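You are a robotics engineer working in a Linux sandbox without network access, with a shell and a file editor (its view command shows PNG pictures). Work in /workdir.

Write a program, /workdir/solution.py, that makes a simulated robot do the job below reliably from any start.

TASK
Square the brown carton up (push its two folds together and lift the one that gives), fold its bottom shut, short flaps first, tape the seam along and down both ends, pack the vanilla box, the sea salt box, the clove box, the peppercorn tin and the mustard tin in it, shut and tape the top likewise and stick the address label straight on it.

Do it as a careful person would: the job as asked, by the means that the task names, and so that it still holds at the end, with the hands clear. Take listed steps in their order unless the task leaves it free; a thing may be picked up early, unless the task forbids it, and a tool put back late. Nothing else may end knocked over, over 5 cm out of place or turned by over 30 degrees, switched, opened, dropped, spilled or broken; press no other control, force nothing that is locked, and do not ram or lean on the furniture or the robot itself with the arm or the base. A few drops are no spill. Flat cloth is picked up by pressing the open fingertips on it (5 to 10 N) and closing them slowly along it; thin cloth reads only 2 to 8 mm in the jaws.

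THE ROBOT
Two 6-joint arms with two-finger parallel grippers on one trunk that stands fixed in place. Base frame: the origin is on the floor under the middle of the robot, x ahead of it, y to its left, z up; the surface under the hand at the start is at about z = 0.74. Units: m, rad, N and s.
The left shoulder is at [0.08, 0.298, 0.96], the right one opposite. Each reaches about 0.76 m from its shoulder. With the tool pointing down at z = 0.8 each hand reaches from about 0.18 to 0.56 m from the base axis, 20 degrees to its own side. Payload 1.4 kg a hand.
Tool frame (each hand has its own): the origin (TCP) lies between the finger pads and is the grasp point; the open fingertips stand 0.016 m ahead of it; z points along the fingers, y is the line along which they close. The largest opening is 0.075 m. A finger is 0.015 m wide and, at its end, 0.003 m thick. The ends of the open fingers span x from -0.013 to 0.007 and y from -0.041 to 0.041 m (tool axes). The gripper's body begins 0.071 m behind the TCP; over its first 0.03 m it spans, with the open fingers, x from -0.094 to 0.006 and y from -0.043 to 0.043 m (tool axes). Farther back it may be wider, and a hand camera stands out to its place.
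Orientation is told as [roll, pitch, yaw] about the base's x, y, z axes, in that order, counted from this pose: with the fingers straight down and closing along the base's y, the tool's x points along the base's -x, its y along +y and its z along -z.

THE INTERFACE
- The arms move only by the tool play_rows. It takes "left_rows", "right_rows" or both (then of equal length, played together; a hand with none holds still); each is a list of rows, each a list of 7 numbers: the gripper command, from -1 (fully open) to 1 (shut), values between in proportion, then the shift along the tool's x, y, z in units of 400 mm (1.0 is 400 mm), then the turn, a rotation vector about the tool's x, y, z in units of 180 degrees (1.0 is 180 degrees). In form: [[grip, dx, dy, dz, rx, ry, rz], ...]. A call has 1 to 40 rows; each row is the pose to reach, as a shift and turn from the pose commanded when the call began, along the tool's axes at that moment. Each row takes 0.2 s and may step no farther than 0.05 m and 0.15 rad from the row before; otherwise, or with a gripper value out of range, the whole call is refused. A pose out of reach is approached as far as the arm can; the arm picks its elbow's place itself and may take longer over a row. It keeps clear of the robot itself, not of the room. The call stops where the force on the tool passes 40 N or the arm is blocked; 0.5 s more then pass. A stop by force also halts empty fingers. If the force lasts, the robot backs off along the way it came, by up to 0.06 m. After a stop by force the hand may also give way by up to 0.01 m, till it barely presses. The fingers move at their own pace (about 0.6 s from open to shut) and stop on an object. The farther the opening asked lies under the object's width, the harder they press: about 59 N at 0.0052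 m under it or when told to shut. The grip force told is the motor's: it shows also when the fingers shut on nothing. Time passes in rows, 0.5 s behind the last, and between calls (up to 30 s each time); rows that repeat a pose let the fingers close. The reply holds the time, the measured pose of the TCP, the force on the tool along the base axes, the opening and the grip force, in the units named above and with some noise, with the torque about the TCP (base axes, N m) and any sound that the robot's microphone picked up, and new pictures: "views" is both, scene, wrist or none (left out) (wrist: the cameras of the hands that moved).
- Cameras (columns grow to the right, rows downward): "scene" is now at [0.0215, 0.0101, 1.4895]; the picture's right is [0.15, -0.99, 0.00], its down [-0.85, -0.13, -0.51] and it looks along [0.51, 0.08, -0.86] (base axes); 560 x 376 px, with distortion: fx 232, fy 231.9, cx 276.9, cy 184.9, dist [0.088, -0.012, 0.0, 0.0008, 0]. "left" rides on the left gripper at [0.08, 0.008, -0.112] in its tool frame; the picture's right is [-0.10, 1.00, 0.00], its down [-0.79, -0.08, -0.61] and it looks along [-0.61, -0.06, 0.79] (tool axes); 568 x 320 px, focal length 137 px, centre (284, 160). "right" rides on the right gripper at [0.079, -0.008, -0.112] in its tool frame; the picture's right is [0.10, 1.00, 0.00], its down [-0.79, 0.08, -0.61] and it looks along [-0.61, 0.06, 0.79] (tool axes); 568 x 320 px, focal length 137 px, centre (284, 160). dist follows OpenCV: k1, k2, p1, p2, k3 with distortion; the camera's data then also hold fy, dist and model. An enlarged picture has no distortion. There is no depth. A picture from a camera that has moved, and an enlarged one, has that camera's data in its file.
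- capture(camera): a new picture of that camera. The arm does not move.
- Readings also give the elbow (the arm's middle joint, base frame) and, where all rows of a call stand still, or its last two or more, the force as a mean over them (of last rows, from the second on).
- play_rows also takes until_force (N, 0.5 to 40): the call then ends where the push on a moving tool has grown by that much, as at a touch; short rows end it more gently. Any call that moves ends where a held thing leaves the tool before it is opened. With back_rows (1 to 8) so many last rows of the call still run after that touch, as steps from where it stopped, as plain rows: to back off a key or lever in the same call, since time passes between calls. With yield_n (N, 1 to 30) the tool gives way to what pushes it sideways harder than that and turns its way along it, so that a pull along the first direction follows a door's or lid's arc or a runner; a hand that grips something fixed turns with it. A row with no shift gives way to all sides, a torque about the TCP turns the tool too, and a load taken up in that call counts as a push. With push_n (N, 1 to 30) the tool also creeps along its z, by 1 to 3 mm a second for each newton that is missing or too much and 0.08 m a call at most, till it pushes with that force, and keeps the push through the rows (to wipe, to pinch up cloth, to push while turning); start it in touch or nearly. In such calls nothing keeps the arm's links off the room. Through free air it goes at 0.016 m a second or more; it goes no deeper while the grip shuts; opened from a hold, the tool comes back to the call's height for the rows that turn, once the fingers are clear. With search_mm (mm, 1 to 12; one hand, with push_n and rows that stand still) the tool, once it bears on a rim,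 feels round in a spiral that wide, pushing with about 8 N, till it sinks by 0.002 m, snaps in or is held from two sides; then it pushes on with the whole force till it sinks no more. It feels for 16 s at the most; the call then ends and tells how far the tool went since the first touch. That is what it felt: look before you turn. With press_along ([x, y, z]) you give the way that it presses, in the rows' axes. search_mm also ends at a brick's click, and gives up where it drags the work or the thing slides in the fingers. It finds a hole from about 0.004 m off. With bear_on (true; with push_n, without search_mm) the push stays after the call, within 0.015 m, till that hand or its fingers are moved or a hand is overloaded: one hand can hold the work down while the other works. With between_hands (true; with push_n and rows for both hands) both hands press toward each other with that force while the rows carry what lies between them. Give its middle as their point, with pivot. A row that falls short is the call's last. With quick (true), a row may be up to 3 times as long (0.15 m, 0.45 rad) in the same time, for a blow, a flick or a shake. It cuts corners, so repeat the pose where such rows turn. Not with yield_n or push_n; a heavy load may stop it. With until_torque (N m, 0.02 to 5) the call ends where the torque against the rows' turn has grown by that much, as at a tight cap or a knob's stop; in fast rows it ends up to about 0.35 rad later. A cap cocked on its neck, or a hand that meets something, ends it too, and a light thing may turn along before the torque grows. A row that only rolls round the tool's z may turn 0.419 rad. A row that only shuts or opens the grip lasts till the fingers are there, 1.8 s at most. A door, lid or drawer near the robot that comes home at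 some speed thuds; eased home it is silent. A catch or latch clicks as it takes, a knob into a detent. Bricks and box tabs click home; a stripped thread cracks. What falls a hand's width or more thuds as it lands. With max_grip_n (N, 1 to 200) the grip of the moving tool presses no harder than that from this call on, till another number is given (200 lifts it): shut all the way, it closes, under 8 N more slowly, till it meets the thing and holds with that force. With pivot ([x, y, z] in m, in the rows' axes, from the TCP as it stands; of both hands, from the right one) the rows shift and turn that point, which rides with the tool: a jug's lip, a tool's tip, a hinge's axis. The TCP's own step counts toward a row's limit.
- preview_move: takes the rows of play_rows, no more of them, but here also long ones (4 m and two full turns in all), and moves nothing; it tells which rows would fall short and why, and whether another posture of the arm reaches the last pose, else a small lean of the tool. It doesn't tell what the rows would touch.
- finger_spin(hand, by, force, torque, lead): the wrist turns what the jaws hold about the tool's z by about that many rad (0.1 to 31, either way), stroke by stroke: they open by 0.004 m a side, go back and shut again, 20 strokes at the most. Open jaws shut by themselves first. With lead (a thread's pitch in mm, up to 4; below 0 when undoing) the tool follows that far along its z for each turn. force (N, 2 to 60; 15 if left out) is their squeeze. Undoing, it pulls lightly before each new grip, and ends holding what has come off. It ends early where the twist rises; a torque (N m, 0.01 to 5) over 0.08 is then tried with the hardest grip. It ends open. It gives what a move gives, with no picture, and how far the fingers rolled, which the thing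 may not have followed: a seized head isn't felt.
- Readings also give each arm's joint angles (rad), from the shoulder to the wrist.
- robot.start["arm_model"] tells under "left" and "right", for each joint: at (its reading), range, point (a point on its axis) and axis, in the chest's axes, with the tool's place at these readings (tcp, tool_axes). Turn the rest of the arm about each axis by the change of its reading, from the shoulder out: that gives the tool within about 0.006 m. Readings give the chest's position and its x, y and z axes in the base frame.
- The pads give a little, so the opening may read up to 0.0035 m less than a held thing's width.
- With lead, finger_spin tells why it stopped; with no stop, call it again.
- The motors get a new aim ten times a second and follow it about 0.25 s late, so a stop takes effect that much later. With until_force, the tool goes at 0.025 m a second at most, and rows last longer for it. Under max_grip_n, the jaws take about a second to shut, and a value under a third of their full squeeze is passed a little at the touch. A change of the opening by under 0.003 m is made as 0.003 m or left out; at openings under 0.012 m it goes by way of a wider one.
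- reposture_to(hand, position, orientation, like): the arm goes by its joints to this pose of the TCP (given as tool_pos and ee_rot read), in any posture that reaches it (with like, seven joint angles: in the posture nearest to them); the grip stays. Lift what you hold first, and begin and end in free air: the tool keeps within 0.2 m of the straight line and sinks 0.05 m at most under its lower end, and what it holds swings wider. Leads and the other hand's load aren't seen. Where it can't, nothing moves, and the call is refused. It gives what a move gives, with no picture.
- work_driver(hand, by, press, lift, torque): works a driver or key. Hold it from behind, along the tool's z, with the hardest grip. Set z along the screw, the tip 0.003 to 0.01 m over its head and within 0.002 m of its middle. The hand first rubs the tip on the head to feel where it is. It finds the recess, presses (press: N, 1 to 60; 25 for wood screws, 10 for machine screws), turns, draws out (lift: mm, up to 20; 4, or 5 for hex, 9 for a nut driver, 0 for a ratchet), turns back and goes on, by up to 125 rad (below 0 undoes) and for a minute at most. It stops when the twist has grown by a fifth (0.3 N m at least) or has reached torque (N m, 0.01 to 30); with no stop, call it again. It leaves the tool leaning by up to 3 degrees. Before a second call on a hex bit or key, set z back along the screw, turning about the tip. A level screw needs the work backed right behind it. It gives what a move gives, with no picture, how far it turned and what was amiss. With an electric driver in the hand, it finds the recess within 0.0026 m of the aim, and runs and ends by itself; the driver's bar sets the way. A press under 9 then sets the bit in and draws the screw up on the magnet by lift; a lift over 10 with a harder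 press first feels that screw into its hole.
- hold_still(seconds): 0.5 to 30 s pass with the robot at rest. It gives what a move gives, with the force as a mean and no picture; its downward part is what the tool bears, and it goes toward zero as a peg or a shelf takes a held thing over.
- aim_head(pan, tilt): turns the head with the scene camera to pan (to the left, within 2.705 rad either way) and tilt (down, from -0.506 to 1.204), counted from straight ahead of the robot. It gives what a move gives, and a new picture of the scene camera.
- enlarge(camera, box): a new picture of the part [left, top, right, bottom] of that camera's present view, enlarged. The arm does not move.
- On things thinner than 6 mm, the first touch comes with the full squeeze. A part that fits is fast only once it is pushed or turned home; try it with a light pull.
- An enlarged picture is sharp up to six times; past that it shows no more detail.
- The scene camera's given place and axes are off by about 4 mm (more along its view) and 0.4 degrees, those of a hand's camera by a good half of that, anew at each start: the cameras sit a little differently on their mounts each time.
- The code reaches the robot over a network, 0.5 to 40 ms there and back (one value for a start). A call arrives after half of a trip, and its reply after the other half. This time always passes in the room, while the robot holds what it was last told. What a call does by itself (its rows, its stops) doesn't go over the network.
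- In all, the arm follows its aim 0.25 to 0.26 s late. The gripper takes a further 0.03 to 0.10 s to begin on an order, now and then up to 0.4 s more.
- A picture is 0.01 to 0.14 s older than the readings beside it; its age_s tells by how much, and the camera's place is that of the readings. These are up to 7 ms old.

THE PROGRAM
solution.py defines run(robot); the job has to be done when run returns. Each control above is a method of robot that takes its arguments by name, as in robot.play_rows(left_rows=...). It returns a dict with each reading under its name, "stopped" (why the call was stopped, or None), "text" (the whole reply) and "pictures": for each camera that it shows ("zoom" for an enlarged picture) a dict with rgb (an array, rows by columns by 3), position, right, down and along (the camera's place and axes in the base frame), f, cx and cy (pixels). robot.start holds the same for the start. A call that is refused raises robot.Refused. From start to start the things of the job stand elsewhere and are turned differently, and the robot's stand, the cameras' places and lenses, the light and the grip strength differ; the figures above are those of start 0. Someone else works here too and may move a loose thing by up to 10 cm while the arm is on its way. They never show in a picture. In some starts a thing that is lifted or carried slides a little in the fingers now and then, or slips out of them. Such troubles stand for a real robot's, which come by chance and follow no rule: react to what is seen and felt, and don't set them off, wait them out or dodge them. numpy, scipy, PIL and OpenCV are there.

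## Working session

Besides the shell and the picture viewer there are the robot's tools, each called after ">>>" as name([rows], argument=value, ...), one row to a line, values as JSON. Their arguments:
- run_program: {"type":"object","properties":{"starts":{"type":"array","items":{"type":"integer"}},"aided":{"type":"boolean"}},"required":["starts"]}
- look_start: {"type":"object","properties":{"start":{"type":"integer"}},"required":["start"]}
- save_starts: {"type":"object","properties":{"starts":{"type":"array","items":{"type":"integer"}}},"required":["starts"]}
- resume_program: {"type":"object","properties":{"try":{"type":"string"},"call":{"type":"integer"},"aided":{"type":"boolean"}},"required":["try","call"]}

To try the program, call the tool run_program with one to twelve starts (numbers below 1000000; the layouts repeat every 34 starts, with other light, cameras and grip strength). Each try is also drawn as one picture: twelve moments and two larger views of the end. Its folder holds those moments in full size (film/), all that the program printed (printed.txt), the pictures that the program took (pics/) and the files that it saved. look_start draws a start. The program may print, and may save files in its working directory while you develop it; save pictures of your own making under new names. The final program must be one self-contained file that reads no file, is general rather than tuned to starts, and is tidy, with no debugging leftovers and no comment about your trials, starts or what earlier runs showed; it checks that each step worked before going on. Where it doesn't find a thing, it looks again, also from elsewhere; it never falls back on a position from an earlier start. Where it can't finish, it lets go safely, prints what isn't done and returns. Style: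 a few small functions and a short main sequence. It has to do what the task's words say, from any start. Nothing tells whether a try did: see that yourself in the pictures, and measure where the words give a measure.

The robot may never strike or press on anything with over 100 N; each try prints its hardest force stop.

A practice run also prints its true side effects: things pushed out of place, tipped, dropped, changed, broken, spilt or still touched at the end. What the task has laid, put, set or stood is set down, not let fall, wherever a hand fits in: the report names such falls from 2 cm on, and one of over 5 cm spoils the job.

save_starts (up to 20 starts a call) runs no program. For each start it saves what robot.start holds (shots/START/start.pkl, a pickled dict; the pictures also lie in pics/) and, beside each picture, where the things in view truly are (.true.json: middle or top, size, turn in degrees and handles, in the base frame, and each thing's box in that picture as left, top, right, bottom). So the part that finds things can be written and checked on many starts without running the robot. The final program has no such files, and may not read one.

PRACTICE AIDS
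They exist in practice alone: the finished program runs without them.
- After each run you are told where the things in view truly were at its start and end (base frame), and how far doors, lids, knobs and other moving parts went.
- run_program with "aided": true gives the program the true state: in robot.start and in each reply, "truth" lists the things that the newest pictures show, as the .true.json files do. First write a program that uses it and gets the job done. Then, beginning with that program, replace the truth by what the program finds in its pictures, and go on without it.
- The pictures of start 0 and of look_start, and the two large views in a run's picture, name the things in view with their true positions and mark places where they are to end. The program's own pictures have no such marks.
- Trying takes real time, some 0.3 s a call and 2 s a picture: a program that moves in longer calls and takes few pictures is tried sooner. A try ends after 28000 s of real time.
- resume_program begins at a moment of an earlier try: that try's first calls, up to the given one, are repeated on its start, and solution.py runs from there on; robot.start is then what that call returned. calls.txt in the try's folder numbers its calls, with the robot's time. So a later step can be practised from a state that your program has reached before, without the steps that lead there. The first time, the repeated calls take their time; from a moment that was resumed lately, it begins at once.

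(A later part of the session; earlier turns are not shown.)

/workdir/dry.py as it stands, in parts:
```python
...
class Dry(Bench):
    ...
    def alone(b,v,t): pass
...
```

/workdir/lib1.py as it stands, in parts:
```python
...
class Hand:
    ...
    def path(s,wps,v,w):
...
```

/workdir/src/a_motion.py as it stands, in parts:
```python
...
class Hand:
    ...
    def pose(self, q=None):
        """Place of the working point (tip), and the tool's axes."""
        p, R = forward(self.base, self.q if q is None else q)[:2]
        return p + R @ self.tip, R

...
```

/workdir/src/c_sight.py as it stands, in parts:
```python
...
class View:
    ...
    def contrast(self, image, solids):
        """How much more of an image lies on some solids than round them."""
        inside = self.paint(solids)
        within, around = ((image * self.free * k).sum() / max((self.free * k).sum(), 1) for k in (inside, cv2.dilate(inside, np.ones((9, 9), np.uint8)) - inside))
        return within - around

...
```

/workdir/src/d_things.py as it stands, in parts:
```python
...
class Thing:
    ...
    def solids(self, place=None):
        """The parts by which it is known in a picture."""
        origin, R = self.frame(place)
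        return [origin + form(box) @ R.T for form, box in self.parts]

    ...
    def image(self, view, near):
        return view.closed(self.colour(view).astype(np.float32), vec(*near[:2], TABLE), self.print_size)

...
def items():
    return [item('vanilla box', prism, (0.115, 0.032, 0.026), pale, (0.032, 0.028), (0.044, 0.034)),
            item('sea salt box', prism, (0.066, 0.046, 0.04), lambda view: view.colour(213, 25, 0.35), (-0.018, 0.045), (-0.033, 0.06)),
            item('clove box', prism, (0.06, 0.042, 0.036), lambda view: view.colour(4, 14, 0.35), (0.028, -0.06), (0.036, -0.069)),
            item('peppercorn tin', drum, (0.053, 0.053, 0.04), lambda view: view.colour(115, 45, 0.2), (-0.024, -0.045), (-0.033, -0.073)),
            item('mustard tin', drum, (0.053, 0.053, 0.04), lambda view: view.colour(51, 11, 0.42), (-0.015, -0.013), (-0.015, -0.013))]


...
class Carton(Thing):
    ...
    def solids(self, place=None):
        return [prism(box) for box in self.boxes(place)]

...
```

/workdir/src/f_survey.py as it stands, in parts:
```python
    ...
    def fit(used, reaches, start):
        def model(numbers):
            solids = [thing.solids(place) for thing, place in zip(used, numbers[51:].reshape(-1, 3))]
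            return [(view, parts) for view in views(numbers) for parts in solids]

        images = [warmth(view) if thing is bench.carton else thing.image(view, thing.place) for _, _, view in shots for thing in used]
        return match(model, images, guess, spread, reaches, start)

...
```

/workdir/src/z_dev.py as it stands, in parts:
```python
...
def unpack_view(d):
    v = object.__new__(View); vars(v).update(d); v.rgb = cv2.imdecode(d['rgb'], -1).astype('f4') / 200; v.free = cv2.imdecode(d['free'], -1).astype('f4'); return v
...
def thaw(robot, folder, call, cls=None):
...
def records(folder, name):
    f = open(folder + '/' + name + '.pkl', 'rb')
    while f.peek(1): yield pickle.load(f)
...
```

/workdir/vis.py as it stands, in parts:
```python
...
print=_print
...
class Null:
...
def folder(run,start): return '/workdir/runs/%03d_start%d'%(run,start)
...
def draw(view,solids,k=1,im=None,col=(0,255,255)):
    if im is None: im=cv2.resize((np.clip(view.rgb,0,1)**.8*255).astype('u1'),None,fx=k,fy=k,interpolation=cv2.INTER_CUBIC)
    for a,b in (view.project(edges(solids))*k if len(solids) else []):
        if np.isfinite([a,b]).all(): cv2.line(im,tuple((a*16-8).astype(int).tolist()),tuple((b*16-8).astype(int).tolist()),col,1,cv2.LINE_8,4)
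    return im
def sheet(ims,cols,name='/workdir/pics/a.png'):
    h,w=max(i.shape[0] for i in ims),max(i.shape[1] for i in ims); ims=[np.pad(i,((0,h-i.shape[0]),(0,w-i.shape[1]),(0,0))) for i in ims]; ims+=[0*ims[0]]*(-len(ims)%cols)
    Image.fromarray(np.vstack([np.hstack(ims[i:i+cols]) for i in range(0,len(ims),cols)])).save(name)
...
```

```bash
cd /workdir; cat src/j_tape.py; sed -n '/ tape_carton/,$p' runs/074_start230/log.txt | cut -c1-190 | head -48
```

```text
# ---------------------------------------------------------------- the tape

GUN_MASS, GUN_CENTRE, ROLLER = 0.5, vec(0.02, -0.005, 0.029), vec(0.1415, -0.0505, 0.029)
GUN_SPHERES = np.array([[*vec(0.035, 0.009, 0.029) + rz(a) @ (0.03 * X), 0.028] for a in range(0, 360, 60)] + [[0.1, -0.035, 0.029, 0.028]]
                       + [[0.1415, -0.0505, z, 0.013] for z in (0.013, 0.045)] + [[u, -0.0173, 0.029, 0.016] for u in (-0.14, -0.11, -0.03)])
TAPING = vec(-0.052, -0.0173, 0.025), attitude(0, 8, 180)
HUB = drum(upright(0.035, 0.009, (0.07, 0.07, 0.0004), 0.0548))


def carrying(lean):
    return vec(-0.07, -0.0173, 0.025), attitude(0, lean)


def hold_gun(hand, hold, point=np.zeros(3), lifted=False):
    """Let a point of the gun be the hand's tip; hold is the tool's place and axes in the gun's frame."""
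    place, axes = hold
    hand.tip, hand.centre, hand.mass = (point - place) @ axes, (GUN_CENTRE - place) @ axes, GUN_MASS * lifted
    hand.load = np.column_stack([(GUN_SPHERES[:, :3] - place) @ axes, GUN_SPHERES[:, 3]])[:len(GUN_SPHERES) * lifted]


def rate_gun(bench, hold, places, lift):
    hold_gun(bench.right, hold)
    origins = (places * vec(1, 1, 0) + TABLE * Z)[:, None] + np.outer((0, lift), Z)
    return rate(bench.right, origins, (rz(places[:, 2]) @ hold[1])[:, None], 0.06, bench.boxes(bench.gun, bench.carton, *bench.items))


def choose_gun_rest(bench):
    """Choose where the gun is laid between the grip that fetches it and the one that tapes with it."""
    places = grid(np.arange(0.3, 0.53, 0.02), np.arange(-0.58, -0.27, 0.02), range(40, 101, 10))
    centres = (places * vec(1, 1, 0) + TABLE * Z)[:, None] + GUN_SPHERES[:, :3] @ np.swapaxes(rz(places[:, 2]), 1, 2)
    room = np.min([distance(centres, box) - GUN_SPHERES[:, 3] for box in bench.label.boxes() + [site_zone(bench)]], (0, 2))
    score = rate_gun(bench, TAPING, places, 0.12) + np.minimum(rate_gun(bench, carrying(26), places, 0.07), 2)
    score += 150 * np.minimum(room - 0.025, 0) + 150 * np.minimum(bench.inside(centres[:, :7]).min(1) - 0.025, 0)
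    bench.gun_rest = places[(score - 3 * np.linalg.norm((places - bench.gun.place)[:, :2], axis=1)).argmax()]


def roller(carton, hold, y, z, tilt, along=0.0, up=0.0):
    """A waypoint for the gun's roller, from the middle of the seam, with the gun tilted back and pushing along the seam and up."""
    F = carton.frame()[1]
    return way(carton.at(0, y, 0.054 + z), F @ rx(-tilt) @ ry(90) @ rx(180) @ hold[1], push=F @ vec(0, along, up))


def rolling(bench):
    return lambda *station: roller(bench.carton, bench.held[bench.right], *station)


def choose_slant(bench):
    """Choose where the carton stands for the long flaps and the tape, so that the gun gets down both of its ends."""
    places = bench.site * vec(1, 1, 0) + grid(np.arange(-0.01, 0.08, 0.015), np.arange(-0.09, 0.03, 0.015), range(59, 75, 3))
    stations = (-0.135, -0.05, 3), (-0.135, 0.06, 8), (-0.02, 0.012, 0), (0.102, 0.012, 25), (0.13, 0, 55), (0.1205, -0.052, 55), (0.15, -0.04, 30)
    hold_gun(bench.right, TAPING, ROLLER, True)
    score = np.zeros(len(places))
    for low in (0.0, 90.0):
        paths = [[roller(bench.carton.but(place=place, standing=True, low=np.full(4, low)), TAPING, *station) for station in stations] for place in places]
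        score += rate(bench.right, *(np.array([[point[k] for point in path] for path in paths]) for k in 'pR'), 0.022, bench.boxes(bench.gun, bench.carton, *bench.items))
    hold_gun(bench.right, TAPING)
    score += 100 * np.minimum(bench.inside(places) - 0.125, 0) - (((places - vec(0.465, 0, 65)) / vec(0.07, 0.07, 12)) ** 2).sum(1)
    score += 100 * np.minimum(np.min([distance(places * vec(1, 1, 0) + 0.8 * Z, box) for box in bench.label.boxes()], 0) - 0.18, 0)
    bench.slant = places[score.argmax()]


def see_hold(bench, *spread):
    """Correct the hold on the gun by how its hub shows to the hand's camera, and tell whether it will do for taping.
    spread is how far the gun may have slid along its axes and pivoted between the fingers."""
    hand, (place, axes) = bench.right, bench.held[bench.right]
    view, (p, R) = bench.glance(hand), forward(hand.base, hand.q)[:2]
    model = lambda n: [(view, [p + (HUB - place - n[:3]) @ ry(n[3]) @ axes @ R.T])]
    numbers, met = match(model, [view.colour(2, 14, 0.3).astype(np.float32)], np.zeros(4), vec(*spread), (0.025, *CLOSING_IN, 0.002))
    if met[0] > 0.6:
        place, axes = bench.held[hand] = place + numbers[:3], ry(numbers[3]) @ axes
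    return met[0] > 0.6 and np.linalg.norm(place - TAPING[0]) < 0.02 and np.linalg.norm(rotvec(axes @ TAPING[1].T)) < 7 * DEG


def take_gun(bench, hold, lift):
    """Grip the gun by its handle and lift it."""
    hand, gun = bench.right, bench.gun
    hold_gun(hand, hold)
    bench.approach({hand: way(gun.at(0, 0, 0.07), gun.frame()[1] @ hold[1], opening=0.06)})
    if not bench.sight(hand, gun):
        raise Failed('the tape gun is not where it was')
    bench.move({hand: [way(gun.at(0, 0, 0.04), gun.frame()[1] @ hold[1]), way(gun.at(0, 0, 0))]}, 0.08)
    if hand.lag() < 0.014:
        bench.move({hand: way(opening=SHUT, rows=5)}, max_grip_n=200)
    if abs(hand.width - 0.021) > 0.005:
        bench.move({hand: [way(opening=0.06, rows=3), way(gun.at(0, 0, 0.07))]}, 0.1)
        raise Failed('the hand did not get the tape gun')
    hold_gun(hand, hold, lifted=True)
    bench.held[hand], bench.gun_home = hold, gun.place if bench.gun_home is None else bench.gun_home
    if hold is TAPING:
        see_hold(bench, 0.005, 0.003, 0.005, 0.01)
    bench.move({hand: way(gun.at(0, 0, lift))}, 0.08)


def lay_gun(bench, place, lift):
    """Lay the gun down at a place."""
    hand, gun, hold = bench.right, bench.gun, bench.held[bench.right]
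    origin, R = gun.frame(place)
    hold_gun(hand, hold, lifted=True)
    bench.travel(hand, way(origin + lift * Z, R @ hold[1]), bench.boxes(gun), 0.12)
    bench.settle(hand)
    bench.move({hand: way(origin + 0.006 * Z)}, 0.08)
    hold_gun(hand, hold)
    gun.place = place
    del bench.held[hand]
    bench.move({hand: [way(origin, rows=3), way(opening=0.06, rows=4), way(origin + 0.08 * Z)]}, 0.1)


def carry_gun(bench, gun, place):
    """Move the gun to another place on the table, and see that it lies there."""
    for _ in range(3):
        if (np.abs(wrap(gun.place - place)) < vec(0.015, 0.015, 8)).all():
            return
        hold = carrying(max(range(10, 51, 8), key=lambda lean: rate_gun(bench, carrying(lean), np.array([gun.place, place]), 0.07).min() - lean / 60))
        take_gun(bench, hold, 0.07)
        lay_gun(bench, place, 0.07)
        if not bench.sight(bench.right, gun):
            raise Failed('the tape gun does not lie where it was put')


def hold_flaps(bench, x, y, axes, opening, force):
    """Press on the long flaps with the left hand."""
    hand, carton = bench.left, bench.carton
    hand.tip = vec(0, 0, 0.016)
    above, down = suited(hand, [way(carton.at(x, y, z), axes) for z in (0.12 if x == 0 else 0.08, 0.056)], opening, fixtures(bench), (-10, 0, 10), (-5, 0, 5, 10)[:4 if x else 2])
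    bench.approach({hand: dict(above, opening=opening)})
    bench.move({hand: [dict(down, push=-0.6 * force * Z * (x == 0)), way(push=-force * Z)]}, 0.05)
    if hand.pose()[0][2] > down['p'][2] + 0.012:
        raise Failed('the long flaps do not stay down')


def lift_off(bench, hand):
    bench.move({hand: [way(hand.pose()[0], push=np.zeros(3)), way(hand.pose()[0] + 0.04 * Z)]}, 0.06)


def bracing(bench, along, force):
    """A waypoint for the left hand where it is, pushing along the seam and down."""
    return way(push=bench.carton.frame()[1] @ vec(0, along, -force))


def round_edge(bench):
    """Press the tape's end to the far end wall, and roll it up that wall and, without leaving the card, over its edge."""
    (left, right), carton, at = bench.hands, bench.carton, rolling(bench)
    along = lambda: (right.pose()[0] - carton.at(0, 0, 0)) @ carton.frame()[1] @ Y
    bench.move({right: [at(-0.137, -0.048, 3), at(-0.1205, -0.048, 3)]}, 0.04)
    bench.move({right: [at(-0.1205, -0.048, 3, 8.5), way(rows=3), at(-0.1205, -0.03, 3, 8.5), at(-0.1205, -0.012, 3, 4)], left: bracing(bench, -4, 16)}, 0.04)
    carton.place = carton.place + rz(carton.place[2]) @ Y * max(along() + 0.114, 0)
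    wall = along()
    for z in np.arange(-0.002, 0.045, 0.006):
        bench.move({right: at(-0.1205, z, 3, 4)}, 0.04)
        if along() > wall + 0.003:
            y = max(along(), -0.09)
            return bench.move({right: [at(y, z + 0.003, 0, 1), at(y, 0.012, 0, 0, -4), way(rows=2)], left: bracing(bench, 0, 12)}, 0.04)
    raise Failed('the roller did not get over the edge')


def start_strip(bench, gun):
    """Lay the tape up the far end wall and along half of the seam; the top also tells how far the gun has slid in the fingers."""
    right, at = bench.right, rolling(bench)
    if right not in bench.held:
        carry_gun(bench, gun, bench.gun_rest)
        take_gun(bench, TAPING, 0.12)
    hold_gun(right, bench.held[right], ROLLER, True)
    above = at(-0.135, 0.06, 8)
    bench.travel(right, above, bench.boxes(gun), 0.12)
    bench.move({right: [at(-0.14, 0.04, 3), way(rows=2)]}, 0.06)
    if not see_hold(bench, 0.01, 0.0005, 0.0005, 10):
        bench.move({right: above}, 0.06)
        lay_gun(bench, bench.gun_rest, 0.12)
        raise Failed('the tape gun has slipped in the fingers')
    hold_gun(right, bench.held[right], ROLLER, True)
    bench.move({right: [at(-0.14, 0.03, 3), way(rows=2)]}, 0.06)
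    bench.settle(right)
    round_edge(bench)
    right.tip = right.tip + ((right.pose()[0] - right.pose(right.goal)[0])[2] + 0.001) * X @ bench.held[right][1]
    bench.heard = ''
    bench.move({right: [way(push=-7 * Z), at(-0.02, 0.012, 0, 0, -7)]}, 0.04)
    if 'rip' not in bench.sounds():
        bench.move({right: at(-0.02, 0.06, 0)}, 0.05)
        raise Failed('the tape did not stick')


def finish_strip(bench):
    """Roll the tape along the rest of the seam and down the near end wall, and cut it by tilting the gun."""
    (left, right), at = bench.hands, rolling(bench)
    bench.move({right: [at(0.05, 0.012, 5, 0, -7), at(0.102, 0.012, 25, 0, -7), at(0.105, 0.012, 25), at(0.128, 0.012, 45), at(0.131, -0.02, 55)]}, 0.04)
    if right.lag() > 0.008:
        bench.move({right: at(0.131, -0.02, 55)})
        bench.settle(right)
    bench.move({right: [at(0.1205, -0.02, 55), at(0.1205, -0.02, 55, -8)], left: [way(), bracing(bench, 4.5, 18)]}, 0.03)
    bench.heard = ''
    bench.move({right: at(0.1205, -0.052, 55, -8, -1.5)}, 0.04)
    for tilt in (45, 38, 30, 22, 14):
        if 'snap' not in bench.sounds():
            bench.move({right: at(0.1205, -0.052, tilt, -8, -1.5)}, 0.03)
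    bench.move({right: [way(push=np.zeros(3)), at(0.15, -0.04, 30)], left: bracing(bench, 0, 10)}, 0.04)
    bench.move({right: [at(0.15, 0.05, 20), at(-0.1, 0.08, 10)]}, 0.1)
    if 'snap' not in bench.sounds():
        raise Failed('the tape was not cut')


def taped(bench):
    """Whether the tape's deeper colour shows all along the seam and well down the near end."""
    carton = bench.carton
    view, top = bench.close_up(carton), HEIGHT / 2 + BOARD
    line = [(y, top) for y in np.linspace(-0.09, 0.095, 12)] + [(LENGTH / 2 + BOARD, top - down) for down in (0.018, 0.026, 0.034)]
    depth = cv2.cvtColor(cv2.GaussianBlur(view.rgb, (0, 0), 1.5), cv2.COLOR_RGB2HSV)[..., 1]
    across = view.sample(depth, view.project(np.array([[carton.at(x, y, z) for x in (-0.055, 0.055, -0.008, 0.008)] for y, z in line])))
    return (across[:, 2:].max(1) - across[:, :2].min(1) > 0.13).all()


def tape_seam(bench):
    """Tape the seam between the long flaps, and down both ends."""
    left = bench.left
    insist(bench, carry_gun, bench.gun, bench.gun_rest)
    see_long_flaps(bench)
    carton = steer(bench, bench.slant)
    hold_flaps(bench, 0, 0.06, carton.frame()[1] @ attitude(-90, 37), 0.05, 12)
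    carton.high[:] = 90
    insist(bench, start_strip, bench.gun, keep=True)
    bench.move({left: [way(push=np.zeros(3)), way(carton.at(0, 0.08, 0.084))]}, 0.05)
    hold_flaps(bench, 0.053, 0.03, attitude(-92, 68), 0.02, 14)
    finish_strip(bench)
    lay_gun(bench, bench.gun_rest, 0.12)
    lift_off(bench, left)
    bench.see_carton(flaps=0.01)
    if not taped(bench):
        raise Failed('the tape does not cover the seam')
#168 481s tape_carton
 #168 481s tape_seam
  #168 481s carry_gun tape gun [ 0.46 -0.52 40.  ]
   #168 481s take_gun . 0.07
    #171 486s sight True tape(-0,1,0) met0.70
    #174 491s end take_gun TRUE[0.496 0.017 0.866] y63.2 up-z tilt0 sh91.6 bot 53,93,53,? top ?,-0,?,?
   #174 491s lay_gun [ 0.46 -0.52 40.  ] 0.07
    #178 499s end lay_gun TRUE[0.496 0.017 0.866] y63.2 up-z tilt0 sh91.6 bot 53,93,53,? top ?,-0,?,?
   #179 499s sight True tape(-0,-1,-0) met0.74
   #179 499s end carry_gun TRUE[0.496 0.017 0.866] y63.2 up-z tilt0 sh91.6 bot 53,93,53,? top ?,-0,?,?
  #181 502s carton [ 0.492  0.013 63.342] sh88.6 high [54. 92. 55. 87.] met0.83  TRUE[0.496 0.017 0.866] y63.2 up-z tilt0 sh91.6 bot 53,93,53,? top 2,-0,?,?
  #181 502s carton [ 0.492  0.013 63.355] sh88.5 high [28. 91. -0. 87.] met0.74  TRUE[0.496 0.017 0.866] y63.2 up-z tilt0 sh91.6 bot 53,93,53,? top 2,-0,?,?
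  #181 502s carton [ 0.492  0.013 63.351] sh88.5 high [28. 91. -0. 87.] met0.74  TRUE[0.496 0.017 0.866] y63.2 up-z tilt0 sh91.6 bot 53,93,53,? top 2,-0,?,?
  #181 502s carton [ 0.492  0.013 63.354] sh88.6 high [28. 91. 15. 87.] met0.77  TRUE[0.496 0.017 0.866] y63.2 up-z tilt0 sh91.6 bot 53,93,53,? top 2,-0,?,?
  #181 502s carton [ 0.492  0.013 63.342] sh88.6 high [54. 91. -0. 87.] met0.73  TRUE[0.496 0.017 0.866] y63.2 up-z tilt0 sh91.6 bot 53,93,53,? top 2,-0,?,?
  #181 502s carton [ 0.492  0.013 63.34 ] sh88.6 high [54. 91. 25. 87.] met0.78  TRUE[0.496 0.017 0.866] y63.2 up-z tilt0 sh91.6 bot 53,93,53,? top 2,-0,?,?
  #181 502s carton [ 0.492  0.013 63.342] sh88.6 high [54. 92. 55. 87.] met0.83  TRUE[0.496 0.017 0.866] y63.2 up-z tilt0 sh91.6 bot 53,93,53,? top 2,-0,?,?
  #181 502s steer [ 0.49   0.015 65.   ]
   #182 502s carton [ 0.492  0.013 63.357] sh88.5 high [54. 91. 55. 87.] met0.83  TRUE[0.496 0.017 0.866] y63.2 up-z tilt0 sh91.6 bot 53,93,53,? top 2,-0,?,?
   #182 502s end steer TRUE[0.496 0.017 0.866] y63.2 up-z tilt0 sh91.6 bot 53,93,53,? top 2,-0,?,?
  #182 502s hold_flaps 0 0.06 . 0.05 12
   #185 509s end hold_flaps TRUE[0.496 0.016 0.866] y63.2 up-z tilt0 sh91.6 bot 90,93,90,93 top 2,-0,?,?
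  #185 509s start_strip tape gun
   #185 509s carry_gun tape gun [ 0.46 -0.52 40.  ]
    #185 509s end carry_gun TRUE[0.496 0.016 0.866] y63.2 up-z tilt0 sh91.6 bot 90,93,90,93 top 2,-0,?,?
   #185 509s take_gun . 0.12
    #188 515s sight True tape(0,-3,-0) met0.83
    #191 519s see_hold True [-3.557  1.833  3.287] [-0. -0. -0.]
    #192 521s end take_gun TRUE[0.496 0.016 0.866] y63.4 up-z tilt0 sh91.6 bot 90,93,90,93 top ?,-0,?,?
   #196 531s see_hold True [-4.043  1.014  3.23 ] [-0.    -1.493  0.   ]
   #200 540s heard: rip, rip
   #204 545s heard: snap, rip
   #205 547s heard: rip
   #205 547s end start_strip TRUE[0.496 0.015 0.866] y63.3 up-z tilt0 sh91.5 bot 90,93,90,93 top ?,-0,?,?
  #206 549s hold_flaps 0.053 0.03 . 0.02 14
   #209 556s end hold_flaps TRUE[0.496 0.015 0.866] y63.3 up-z tilt0 sh91.5 bot 90,93,90,93 top ?,?,1,?
  #209 556s finish_strip
   #210 562s heard: rip, rip, rip
   #211 564s heard: rip
   #212 565s heard: rip
   #214 567s heard: snap
   #216 573s end finish_strip TRUE[0.503 0.012 0.866] y65.2 up-z tilt0 sh91.5 bot 90,93,90,93 top ?,?,0,?
  #216 573s lay_gun [ 0.46 -0.52 40.  ] 0.12
   #221 588s end lay_gun TRUE[0.503 0.012 0.866] y65.2 up-z tilt0 sh91.5 bot 90,93,90,93 top ?,?,0,?
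  #225 598s carton [ 0.499  0.009 65.359] sh88.7 high [90. 90. 90. 90.] met0.94  TRUE[0.503 0.012 0.866] y65.2 up-z tilt0 sh91.5 bot 90,93,90,? top 2,-0,?,?
  #226 598s FAILED tape_seam the tape does not cover the seam
  #226 598s end tape_seam TRUE[0.503 0.012 0.866] y65.2 up-z tilt0 sh91.5 bot 90,93,90,? top 2,-0,?,?
 #226 598s Trying again: the tape does not cover the seam
```

```bash
cd /workdir; cat > /tmp/v.py <<'E'
import sys; sys.path.insert(0,'/workdir')
import vis,pickle,cv2,numpy as np
print([k for k in dir(vis) if k in('records','thaw','unpack_view','Spy')])
E
python3 /tmp/v.py; cat vis.py | head -30; ls runs/074_start224/pics | tail -5; sed -n '/Trying again: the tape does not/,$p' runs/074_start230/log.txt | cut -c1-170 | grep -v " carton \[" | head -24; grep -E "^#(19[6-9]|20[0-9]) " runs/074_start230/moves.txt | cut -c1-150; sed -n '/label_carton/,$p' runs/074_start207/log.txt | cut -c1-210| grep -v " carton \[" | grep -v "end " | head -60
```

```text
['Spy', 'records', 'thaw', 'unpack_view']
import pickle,glob,os,sys,time
os.environ['OMP_NUM_THREADS']='1'
DRY=True
for f in sorted(glob.glob('/workdir/src/[a-l]_*.py'))+['/workdir/src/z_dev.py']: exec(compile(open(f).read(),f,'exec'))
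print=_print
from PIL import Image
class Null:
    n=0;t=0;truth={};fresh=set()
def folder(run,start): return '/workdir/runs/%03d_start%d'%(run,start)
def data():
    for d in sorted(glob.glob('/workdir/runs/050*')):
        st,log=pickle.load(open(d+'/data.pkl','rb')); yield int(d[-2:]),st,log,{t['name']:t for l in log[:-1] for t in l[1]['truth']}
def pic(l): return list(l[1]['pictures'].values())[0]
def draw(view,solids,k=1,im=None,col=(0,255,255)):
    if im is None: im=cv2.resize((np.clip(view.rgb,0,1)**.8*255).astype('u1'),None,fx=k,fy=k,interpolation=cv2.INTER_CUBIC)
    for a,b in (view.project(edges(solids))*k if len(solids) else []):
        if np.isfinite([a,b]).all(): cv2.line(im,tuple((a*16-8).astype(int).tolist()),tuple((b*16-8).astype(int).tolist()),col,1,cv2.LINE_8,4)
    return im
def sheet(ims,cols,name='/workdir/pics/a.png'):
    h,w=max(i.shape[0] for i in ims),max(i.shape[1] for i in ims); ims=[np.pad(i,((0,h-i.shape[0]),(0,w-i.shape[1]),(0,0))) for i in ims]; ims+=[0*ims[0]]*(-len(ims)%cols)
    Image.fromarray(np.vstack([np.hstack(ims[i:i+cols]) for i in range(0,len(ims),cols)])).save(name)
def rep(f,n):
    l=[l for l in open(f+'/replies.txt') if l.startswith('#%d '%n)][0]; d={}
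    for p in l.split(' | '):
        k,_,v=p.partition(': ')
        try: d[k]=eval(v)
        except Exception: pass
    return d
def log(*a,**k): pass
def keep(*a): pass
367_zoom.png
370_zoom.json
370_zoom.png
374_left.json
374_left.png
 #226 598s Trying again: the tape does not cover the seam
 #226 598s let_go False
  #229 601s end let_go TRUE[0.503 0.012 0.866] y65.2 up-z tilt0 sh91.5 bot 90,93,90,? top ?,-0,?,?
 #229 601s tape_seam
  #229 601s carry_gun tape gun [ 0.46 -0.52 40.  ]
   #229 601s end carry_gun TRUE[0.503 0.012 0.866] y65.2 up-z tilt0 sh91.5 bot 90,93,90,? top ?,-0,?,?
  #230 601s steer [ 0.49   0.015 65.   ]
   #231 601s end steer TRUE[0.503 0.012 0.866] y65.2 up-z tilt0 sh91.5 bot 90,93,90,? top ?,-0,?,?
  #231 601s hold_flaps 0 0.06 . 0.05 12
   #234 608s end hold_flaps TRUE[0.502 0.011 0.866] y65.1 up-z tilt0 sh91.5 bot 90,93,90,93 top 3,-0,?,?
  #234 608s start_strip tape gun
   #234 608s carry_gun tape gun [ 0.46 -0.52 40.  ]
    #234 608s end carry_gun TRUE[0.502 0.011 0.866] y65.1 up-z tilt0 sh91.5 bot 90,93,90,93 top 3,-0,?,?
   #234 608s take_gun . 0.12
    #237 614s sight True tape(1,-3,0) met0.87
    #240 618s see_hold True [-0.723  1.505  0.555] [-0. -0.  0.]
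    #241 621s end take_gun TRUE[0.503 0.01  0.866] y65.3 up-z tilt0 sh91.5 bot 90,93,90,93 top ?,-0,?,?
   #243 629s FAILED start_strip the right hand cannot reach [ 0.627 -0.05   0.959]
   #243 629s end start_strip TRUE[0.503 0.01  0.866] y65.2 up-z tilt0 sh91.5 bot 90,93,90,93 top ?,-0,?,?
  #243 629s Trying again: the right hand cannot reach [ 0.627 -0.05   0.959]
  #243 629s let_go True
   #244 631s end let_go TRUE[0.503 0.01  0.866] y65.2 up-z tilt0 sh91.5 bot 90,93,90,93 top ?,-0,?,?
  #244 631s start_strip tape gun
   #245 632s FAILED start_strip the right hand cannot reach [ 0.627 -0.05   0.959]
#197 532s 3 rows L[0.433 0.044 0.918] e[-6  4 -4] w50 R[ 0.619 -0.05   0.954] e[ 2 -1  4] w22 F[-1  2 11] F[ 2  1 -2] TRUE[0.496 0.016 0.866] y63.3 up
#198 533s 2 rows L[0.433 0.044 0.918] e[-6  4 -4] w50 R[ 0.619 -0.048  0.955] e[1 2 6] w22 F[-1  1 13] F[ 2  0 -2] TRUE[0.496 0.016 0.866] y63.3 up-z 
#199 536s 13 rows L[0.433 0.044 0.918] e[-6  4 -4] w50 R[ 0.601 -0.039  0.869] e[ 1  2 -2] w22 F[-1  3 13] F[10  2 -2] TRUE[0.496 0.016 0.866] y63.3 u
#200 540s 15 rows L[0.434 0.044 0.917] e[-5  4 -4] w50 R[ 0.589 -0.036  0.911] e[-11   5   3] w22 F[-5  4 17] F[-5 -2 -7] TRUE[0.496 0.015 0.866] y63.
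#201 541s 2 rows L[0.434 0.044 0.917] e[-5  4 -4] w50 R[ 0.589 -0.035  0.912] e[-6  4 -5] w22 F[-5  3 17] F[ 1 -3 -7] TRUE[0.496 0.015 0.866] y63.3 up
#202 542s 1 rows L[0.434 0.044 0.917] e[-5  4 -4] w50 R[ 0.588 -0.033  0.92 ] e[-7  5 -3] w22 F[-5  4 17] F[ 2 -2 -5] TRUE[0.496 0.015 0.866] y63.3 up
#203 542s 1 rows L[0.434 0.044 0.917] e[-5  3 -4] w50 R[ 0.553 -0.019  0.932] e[-41  19   3] w22 F[-4  4 16] F[-5 -1 -7] TRUE[0.496 0.015 0.866] y63.3
#204 545s 10 rows L[0.434 0.043 0.918] e[-5  3 -4] w50 R[ 0.544 -0.011  0.93 ] e[-10   7  -2] w22 F[-2  2 14] F[3 0 1] TRUE[0.496 0.015 0.866] y63.3 u
#205 547s 8 rows L[0.434 0.043 0.917] e[-5  3 -4] w50 R[0.514 0.004 0.929] e[ 9 -3 -2] w22 F[-2  1 13] F[5 2 5] TRUE[0.496 0.015 0.866] y63.3 up-z til
#206 549s 8 rows L[0.418 0.05  0.95 ] e[ 3 -2  1] w50 R[0.514 0.005 0.929] e[ 9 -2 -2] w22 F[ 5 -2  0] F[3 0 4] TRUE[0.496 0.015 0.866] y63.3 up-z til
#207 553s 14 rows L[0.488 0.079 0.947] e[4 2 1] w20 R[0.514 0.005 0.929] e[ 9 -2 -2] w22 F[3 0 0] F[5 0 4] TRUE[0.496 0.015 0.866] y63.3 up-z tilt0 sh
#208 554s 2 rows L[0.481 0.077 0.94 ] e[-3  0 -6] w20 R[0.514 0.005 0.929] e[ 9 -2 -2] w22 F[-2  0  0] F[4 1 4] TRUE[0.496 0.015 0.866] y63.3 up-z til
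#209 556s 8 rows L[0.482 0.077 0.918] e[-2  1 -4] w20 R[0.514 0.005 0.929] e[ 9 -2 -2] w22 F[ 0  0 16] F[4 1 3] TRUE[0.496 0.015 0.866] y63.3 up-z til
#587 1397s label_carton
 #587 1397s steer [ 0.478 -0.001 82.   ]
  #589 1400s spin [ 0.478 -0.001 82.   ] .
 #598 1419s fetch_label address label .
  #598 1419s take_label address label -0.0015
   #601 1423s find_label (array([-1.768,  0.244, -1.365]), array([-0.002,  0.286,  0.64 ]), array([ 0.45 , -0.317,  0.813])) ([0.462, -0.317, 0.815], -74.0, 0)
   #605 1430s STOP stopped in row 4 (right hand): the held thing left the tool; the commanded pose is now the measured one
  #609 1449s find_label None ([0.462, -0.317, 0.815], -74.0, 0)
  #612 1453s find_label None ([0.462, -0.317, 0.815], -74.0, 0)
  #612 1453s FAILED fetch_label the hand did not get the label
 #612 1453s Trying again: the hand did not get the label
 #612 1453s let_go False
 #619 1463s seek addr(-10,-0,0)
 #619 1463s fetch_label address label .
  #619 1463s take_label address label 0.003
   #622 1469s find_label (array([-2.628,  0.111, -2.891]), array([ 0.   ,  0.184, -0.122]), array([ 0.449, -0.318,  0.812])) ([0.462, -0.317, 0.815], -74.0, 0)
   #626 1476s FAILED take_label the fingers met the feeder
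  #626 1476s FAILED fetch_label the fingers met the feeder
 #626 1476s Trying again: the fingers met the feeder
 #626 1476s let_go False
 #634 1489s seek addr(-11,-0,0)
 #634 1489s fetch_label address label .
  #634 1489s take_label address label -0.006
   #637 1495s find_label (array([-2.344,  0.203, -2.628]), array([ 0.   ,  0.2  , -0.238]), array([ 0.449, -0.318,  0.812])) ([0.462, -0.317, 0.815], -74.0, 0)
  #644 1508s find_label None ([0.462, -0.317, 0.815], -74.0, 0)
  #647 1511s find_label None ([0.462, -0.317, 0.815], -74.0, 0)
  #647 1511s FAILED fetch_label the hand did not get the label
 #647 1511s Trying again: the hand did not get the label
 #647 1511s let_go False
 #655 1524s seek addr(-11,-0,0)
 #655 1524s fetch_label address label .
  #655 1524s take_label address label 0.007
   #658 1530s find_label (array([-2.197,  0.58 , -2.397]), array([ 0.   ,  0.269, -0.121]), array([ 0.449, -0.317,  0.812])) ([0.462, -0.317, 0.815], -74.0, 0)
   #661 1534s STOP stopped in row 5 (right hand): the force on the tool passed its limit at 40 N (the readings are from after the stop); the commanded pose is now the me
  #665 1542s find_label None ([0.473, -0.321, 0.815], -78.0, 0)
  #668 1546s find_label None ([0.473, -0.321, 0.815], -78.0, 0)
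  #668 1546s FAILED fetch_label the hand did not get the label
 #668 1546s Trying again: the hand did not get the label
 #668 1546s let_go False
 #676 1558s seek addr(-11,1,0)
 #676 1558s fetch_label address label .
  #676 1558s take_label address label 0.011
   #679 1564s find_label (array([-1.406,  0.004, -3.326]), array([-0.   ,  0.367,  0.025]), array([ 0.461, -0.321,  0.811])) ([0.473, -0.321, 0.815], -78.0, 0)
  #686 1577s find_label (array([-9.319,  0.66 ,  0.679]), array([-0.102, 11.91 ,  0.981]), array([ 0.441, -0.023,  0.911])) ([0.451, -0.022, 0.911], -99.0, 30)
 #688 1578s stick_label .
  #700 1608s find_label (array([12.848, -0.251, -0.998]), array([ 0.   ,  0.001, -0.488]), array([ 0.489, -0.032,  0.845])) ([0.499, -0.031, 0.845], -100.0, 0)
#700 1608s let_go
#703 1611s END cpu 156 TRUE[ 0.487 -0.001  0.792] y80.7 up+z tilt0 sh91.8 bot ?,90,?,? top 90,90,90,?
```

```bash
cd /workdir; cat src/k_label.py
```

```text
# ---------------------------------------------------------------- the label

PINCH, PINCHED = vec(-0.003, 0, 0.016), np.column_stack([Z, -X, -Y])
LABEL_END, PEEL = vec(-0.047, 0, 0.075), np.array([(-0.038, 0, 0.005), (0, 0, -0.001), (-0.03, 0, 0.01), (-0.06, 0, 0.11)])


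def find_label(view, end, axes, spread):
    """Fit the label to a view, near a guess of its pinched end and its axes; spread is how far
    it may be shifted along these and turned about two of them. Gives end and axes, or None."""
    pose = lambda n: (end + axes @ n[:3], axes @ rz(n[3]) @ ry(n[4]))
    sheet = lambda end, axes: [prism(block(end + axes @ (0.047 * X), axes, (0.114, 0.076, 0.0004)))]
    image = view.closed(white(view), end, 0.008)
    numbers, met = match(lambda n: [(view, sheet(*pose(n)))], [image], np.zeros(5), np.array(spread), (0.02, *CLOSING_IN))
    return pose(numbers) if met[0] > 0.45 and view.contrast(image, sheet(*pose(numbers))) > 0.3 else None


def label_in_scene(bench, end, axes, spread):
    return find_label(bench.zoom(end + grid((-0.06, 0.15), (-0.08, 0.08), [0]) @ axes.T), end, axes, spread)


def peeling(bench, carton):
    """The best tool axes, in the label's frame, for pinching and peeling it beside a carton, with their score."""
    bench.right.tip, g, F = PINCH, grid((-8, 0, 8), (45, 52, 60)), bench.label.frame()[1]
    axes, places = attitude(g[:, 0], g[:, 1], -90), np.broadcast_to(bench.label.at(*LABEL_END) + PEEL @ F.T, (len(g), 4, 3))
    score = rate(bench.right, places, F @ axes[:, None].repeat(4, 1), 0.04, bench.boxes(bench.carton) + carton.boxes(), 0.03)
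    score += (g[:, 1] - 60) / 40 - np.abs(g[:, 0]) / 16
    return score.max(), axes[score.argmax()]


def take_label(bench, label, deeper):
    """Pinch the end of the label that stands out of the feeder, and peel it off."""
    hand, axes, end, F = bench.right, peeling(bench, bench.carton)[1], label.at(*LABEL_END), label.frame()[1]
    bench.approach({hand: way(end + F @ PEEL[0], F @ axes, opening=0.04)})
    seen = find_label(bench.alone(bench.glance(hand, end + grid((-0.04, 0.13), (-0.07, 0.07), [0]) @ F.T), label), end, F, (0.01, 0.01, 0.008, 10, 1.5))
    if not seen:
        raise Failed('the label is not where it was')
    at, off, up = (way(seen[0] + seen[1] @ (step + deeper * X), seen[1] @ axes) for step in PEEL[1:])
    bench.move({hand: at}, 0.05)
    bench.settle(hand)
    with contextlib.suppress(Stopped):
        bench.move({hand: [way(opening=0.02, rows=3), way(opening=SHUT, rows=5)]})
    if hand.width > 0.003:
        bench.move({hand: [way(opening=0.03, rows=3), off]}, 0.05)
        raise Failed('the fingers met the feeder')
    with contextlib.suppress(Stopped):
        bench.move({hand: [off, up]}, 0.05)


def on_flap(carton, y, z):
    """A point over the middle line of the label's place on the near top flap."""
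    return carton.at(-0.027, y, 0.0535 + z)


def labelling(bench, carton, askew=0.0):
    """The best way for the right hand to roll the label down from its far end on: a score and waypoints."""
    angles, leans = vec(60, 40, 30, 20, 10, 0) * DEG, vec(65, 60, 55, 50)
    places = np.array([on_flap(carton, 0.094 * np.cos(a) - 0.057, 0.005 + 0.094 * np.sin(a)) for a in angles])
    axes = np.repeat(carton.frame()[1] @ attitude(-90, leans, -90)[:, None] @ ry(askew), len(places), 1)
    score = rate(bench.right, np.broadcast_to(places, axes.shape[:-1]), axes, 0.02, fixtures(bench)) - (65 - leans) / 20
    return score.max(), [way(p, R) for p, R in zip(places, axes[score.argmax()])]


def wiping(bench, carton):
    """The best way for the left hand down on the label's far end, clear of the right hand, and along the label: a score and waypoints."""
    bench.left.tip, g = vec(0, 0, 0.016), grid(range(-180, -149, 5), range(50, 69, 6))
    places = np.array([on_flap(carton, y, z) for y, z in ((-0.045, 0.04), (-0.045, 0.003), (0.05, 0.003))])
    axes = np.repeat(carton.frame()[1] @ attitude(g[:, 0], g[:, 1])[:, None], len(places), 1)
    score = rate(bench.left, np.broadcast_to(places, axes.shape[:-1]), axes, SHUT, fixtures(bench)) - (((g - (-180, 56)) / 20) ** 2).sum(1)
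    return score.max(), [way(p, R) for p, R in zip(places, axes[score.argmax()])]


def choose_labelling_place(bench):
    """Choose where the carton stands to be labelled; it points away from the robot, which keeps the arms apart."""
    places = bench.carton.place * vec(1, 1, 0) + grid(vec(-0.04, -0.02, 0), vec(-0.06, -0.04, -0.02, 0, 0.02), [82])
    room = np.min([distance(places * vec(1, 1, 0) + 0.8 * Z, box) for box in fixtures(bench)[1:]], 0)
    cartons = [bench.carton.but(place=place) for place in places]
    score = np.array([min(peeling(bench, carton)[0], 1.5) + min(labelling(bench, carton)[0], 2.4) + min(wiping(bench, carton)[0], 2.2) for carton in cartons])
    score += 100 * np.minimum(room - 0.16, 0) + 100 * np.minimum(bench.inside(places) - 0.11, 0) - np.abs(places - bench.carton.place) @ vec(8, 8, 0)
    return places[score.argmax()]


def fetch_label(bench, label, depths):
    """Take the label and see how it lies in the fingers; gives the waypoints that roll it down."""
    hand, carton = bench.right, bench.carton
    take_label(bench, label, next(depths))
    hand.load = np.array([[-0.003 + x, 0, z, 0.02] for x in (-0.025, 0.025) for z in (0.046, 0.096)])
    over_carton = way(on_flap(carton, 0.07, 0.085), carton.frame()[1] @ attitude(-90, 75, -90))
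    for point in over_carton, way(vec(0.5, -0.25, 1.0), attitude(0, 80, -90)):
        bench.approach({hand: point})
        end, R = hand.pose()
        seen = label_in_scene(bench, end, R @ PINCHED, (0.005, 0.005, 0.002, 5, 8))
        if seen:
            bench.approach({hand: over_carton})
            hand.tip, across = PINCH + (seen[0] - end) @ R * vec(1, 0, 1), seen[1][:, 1] @ R
            return labelling(bench, carton, np.arctan2(-across[2], -across[0]) / DEG)[1]
    hand.load = np.zeros((0, 4))
    raise Failed('the hand did not get the label')


def stick_label(bench, arc):
    """Lay the label on the near top flap, along the seam, and wipe it on."""
    (left, right), carton = bench.hands, bench.carton
    F = carton.frame()[1]
    bench.move({right: arc}, 0.04)
    right.load = np.zeros((0, 4))
    above, down, end = wiping(bench, carton)[1]
    bench.approach({left: dict(above, opening=SHUT)})
    bench.move({left: [down, way(push=-9 * Z, rows=3)]}, 0.05)
    free = arc[-1]['p'] + 0.01 * arc[-1]['R'][:, 1] * np.sign(arc[-1]['R'][2, 1])
    bench.move({right: [way(free, opening=0.02, rows=4), way(free + 0.04 * F @ Y), way(free + F @ vec(-0.09, 0.05, 0.04))]}, 0.05)
    bench.park(right)
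    bench.move({left: end}, 0.04)
    lift_off(bench, left)
    bench.see_carton()
    axes = carton.frame()[1] @ rz(-90)
    seen = label_in_scene(bench, on_flap(carton, 0.047, 0), axes, (0.015, 0.01, 0.001, 8, 0.01))
    if not seen or seen[1][:, 0] @ axes[:, 0] < np.cos(8 * DEG):
        raise Failed('the label does not lie straight on the carton')
```

```bash
cd /workdir; cat > /tmp/v.py <<'E'
import sys; sys.path.insert(0,'/workdir')
from vis import *
ims=[]
def get(f,ns):
    for n,kind,v,s in records(f,'views'):
        if n in ns: yield n,unpack_view(v),thaw(Null(),f,s)
for st,ns,idx in ((224,(281,293),1),(220,(60,),3)):
    f=folder(74,st)
    for n,v,b in get(f,ns):
        t=b.items[idx]; v2=b.alone(v,t); im=t.image(v2,t.place); pl,met=t.fit(v2,im,t.place)
        print(st,n,t.place,pl,met,v2.contrast(im,t.solids(pl)),b.left.pose()[0])
        ims.append(draw(v,t.solids(pl),1)); ims.append((np.dstack([im*v2.free,im,im*v2.free]).clip(0,1)*255).astype('u1'))
f=folder(74,230)
for n,v,b in get(f,(226,)): ims.append(draw(v,[],1))
f=folder(74,220)
for n,v,b in get(f,(77,78,79,80,81)):
    if v.rgb.shape[0]==320: ims.append(draw(v,b.items[3].solids(),1)); break
sheet(ims,2)
E
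python3 /tmp/v.py; for d in runs/074*; do awk '/ start_strip/&&!/end|FAILED/{s=1} /end start_strip/{s=0} s&&/snap/{c++} END{printf "%d ",c}' $d/log.txt; done; grep -E "^#(29[2-8]) " runs/074_start224/moves.txt | cut -c1-130; grep -E "^#(5[89]|6[0-7]) " runs/074_start220/moves.txt | cut -c1-70
```

```text
224 281 [ 0.515  0.473 19.488] [ 0.516  0.477 12.226] 0.23799581797897906 0.19150019 [0.529 0.479 0.839]
224 293 [ 0.517  0.474 19.997] [ 0.515  0.476 22.288] 0.06756756756756757 -0.10906462 [0.547 0.487 0.838]
220 60 [0.183 0.092 1.617] [0.178 0.091 1.802] 0.6064485850765932 0.6643571 [0.216 0.092 0.833]
1 0 2 0 0 0 0 1 0 1 1 1 #292 759s 2 rows L[0.547 0.487 0.838] e[30 12 -4] w75 R[ 0.317 -0.308  1.047] e[-3  2  7] w0 F[-6 -2 -4] F[ 0 -2  1] TRUE[0.426 0.
#294 760s 2 rows L[0.547 0.487 0.83 ] e[ 0  0 -8] w75 R[ 0.317 -0.305  1.049] e[0 3 2] w0 F[-2 -1 -1] F[ 0 -2 -1] TRUE[0.426 0.003
#295 761s 1 rows L[0.533 0.481 0.814] e[-14  -5 -24] w75 R[ 0.319 -0.32   1.06 ] e[1 0 2] w0 F[-24  -9  -5] F[-1  1 -2] TRUE[0.426
#297 766s 16 rows L[0.323 0.308 1.042] e[ 3 -2  2] w75 R[ 0.319 -0.32   1.06 ] e[0 0 0] w0 F[0 0 2] F[0 1 0] TRUE[0.426 0.003 0.79
#298 766s 2 rows L[0.323 0.308 1.044] e[ 3 -2  4] w75 R[ 0.319 -0.31   1.041] e[-1  0  1] w0 F[1 1 2] F[ 1 -2  2] TRUE[0.426 0.003
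#58 146s 16 rows L[0.216 0.092 0.834] e[-1 -1  1] w75 R[ 0.245 -0.447 
#59 148s 2 rows L[0.216 0.092 0.833] e[-1 -1  1] w75 R[ 0.245 -0.447  
#61 149s 6 rows L[0.188 0.09  0.773] e[ 2 -1  1] w75 R[ 0.245 -0.447  
#62 153s 6 rows L[0.186 0.09  0.772] e[ 1 -1  0] w52 R[ 0.245 -0.447  
#64 156s 6 rows L[0.185 0.088 0.825] e[-1 -1  2] w8 R[ 0.245 -0.446  1
#65 160s 12 rows L[0.482 0.27  0.825] e[0 2 3] w0 R[ 0.245 -0.446  1.0
#66 160s 2 rows L[0.482 0.269 0.822] e[1 1 0] w0 R[ 0.245 -0.446  1.09
#67 162s 4 rows L[0.479 0.268 0.766] e[-2  0 -6] w0 R[ 0.245 -0.446  1
```

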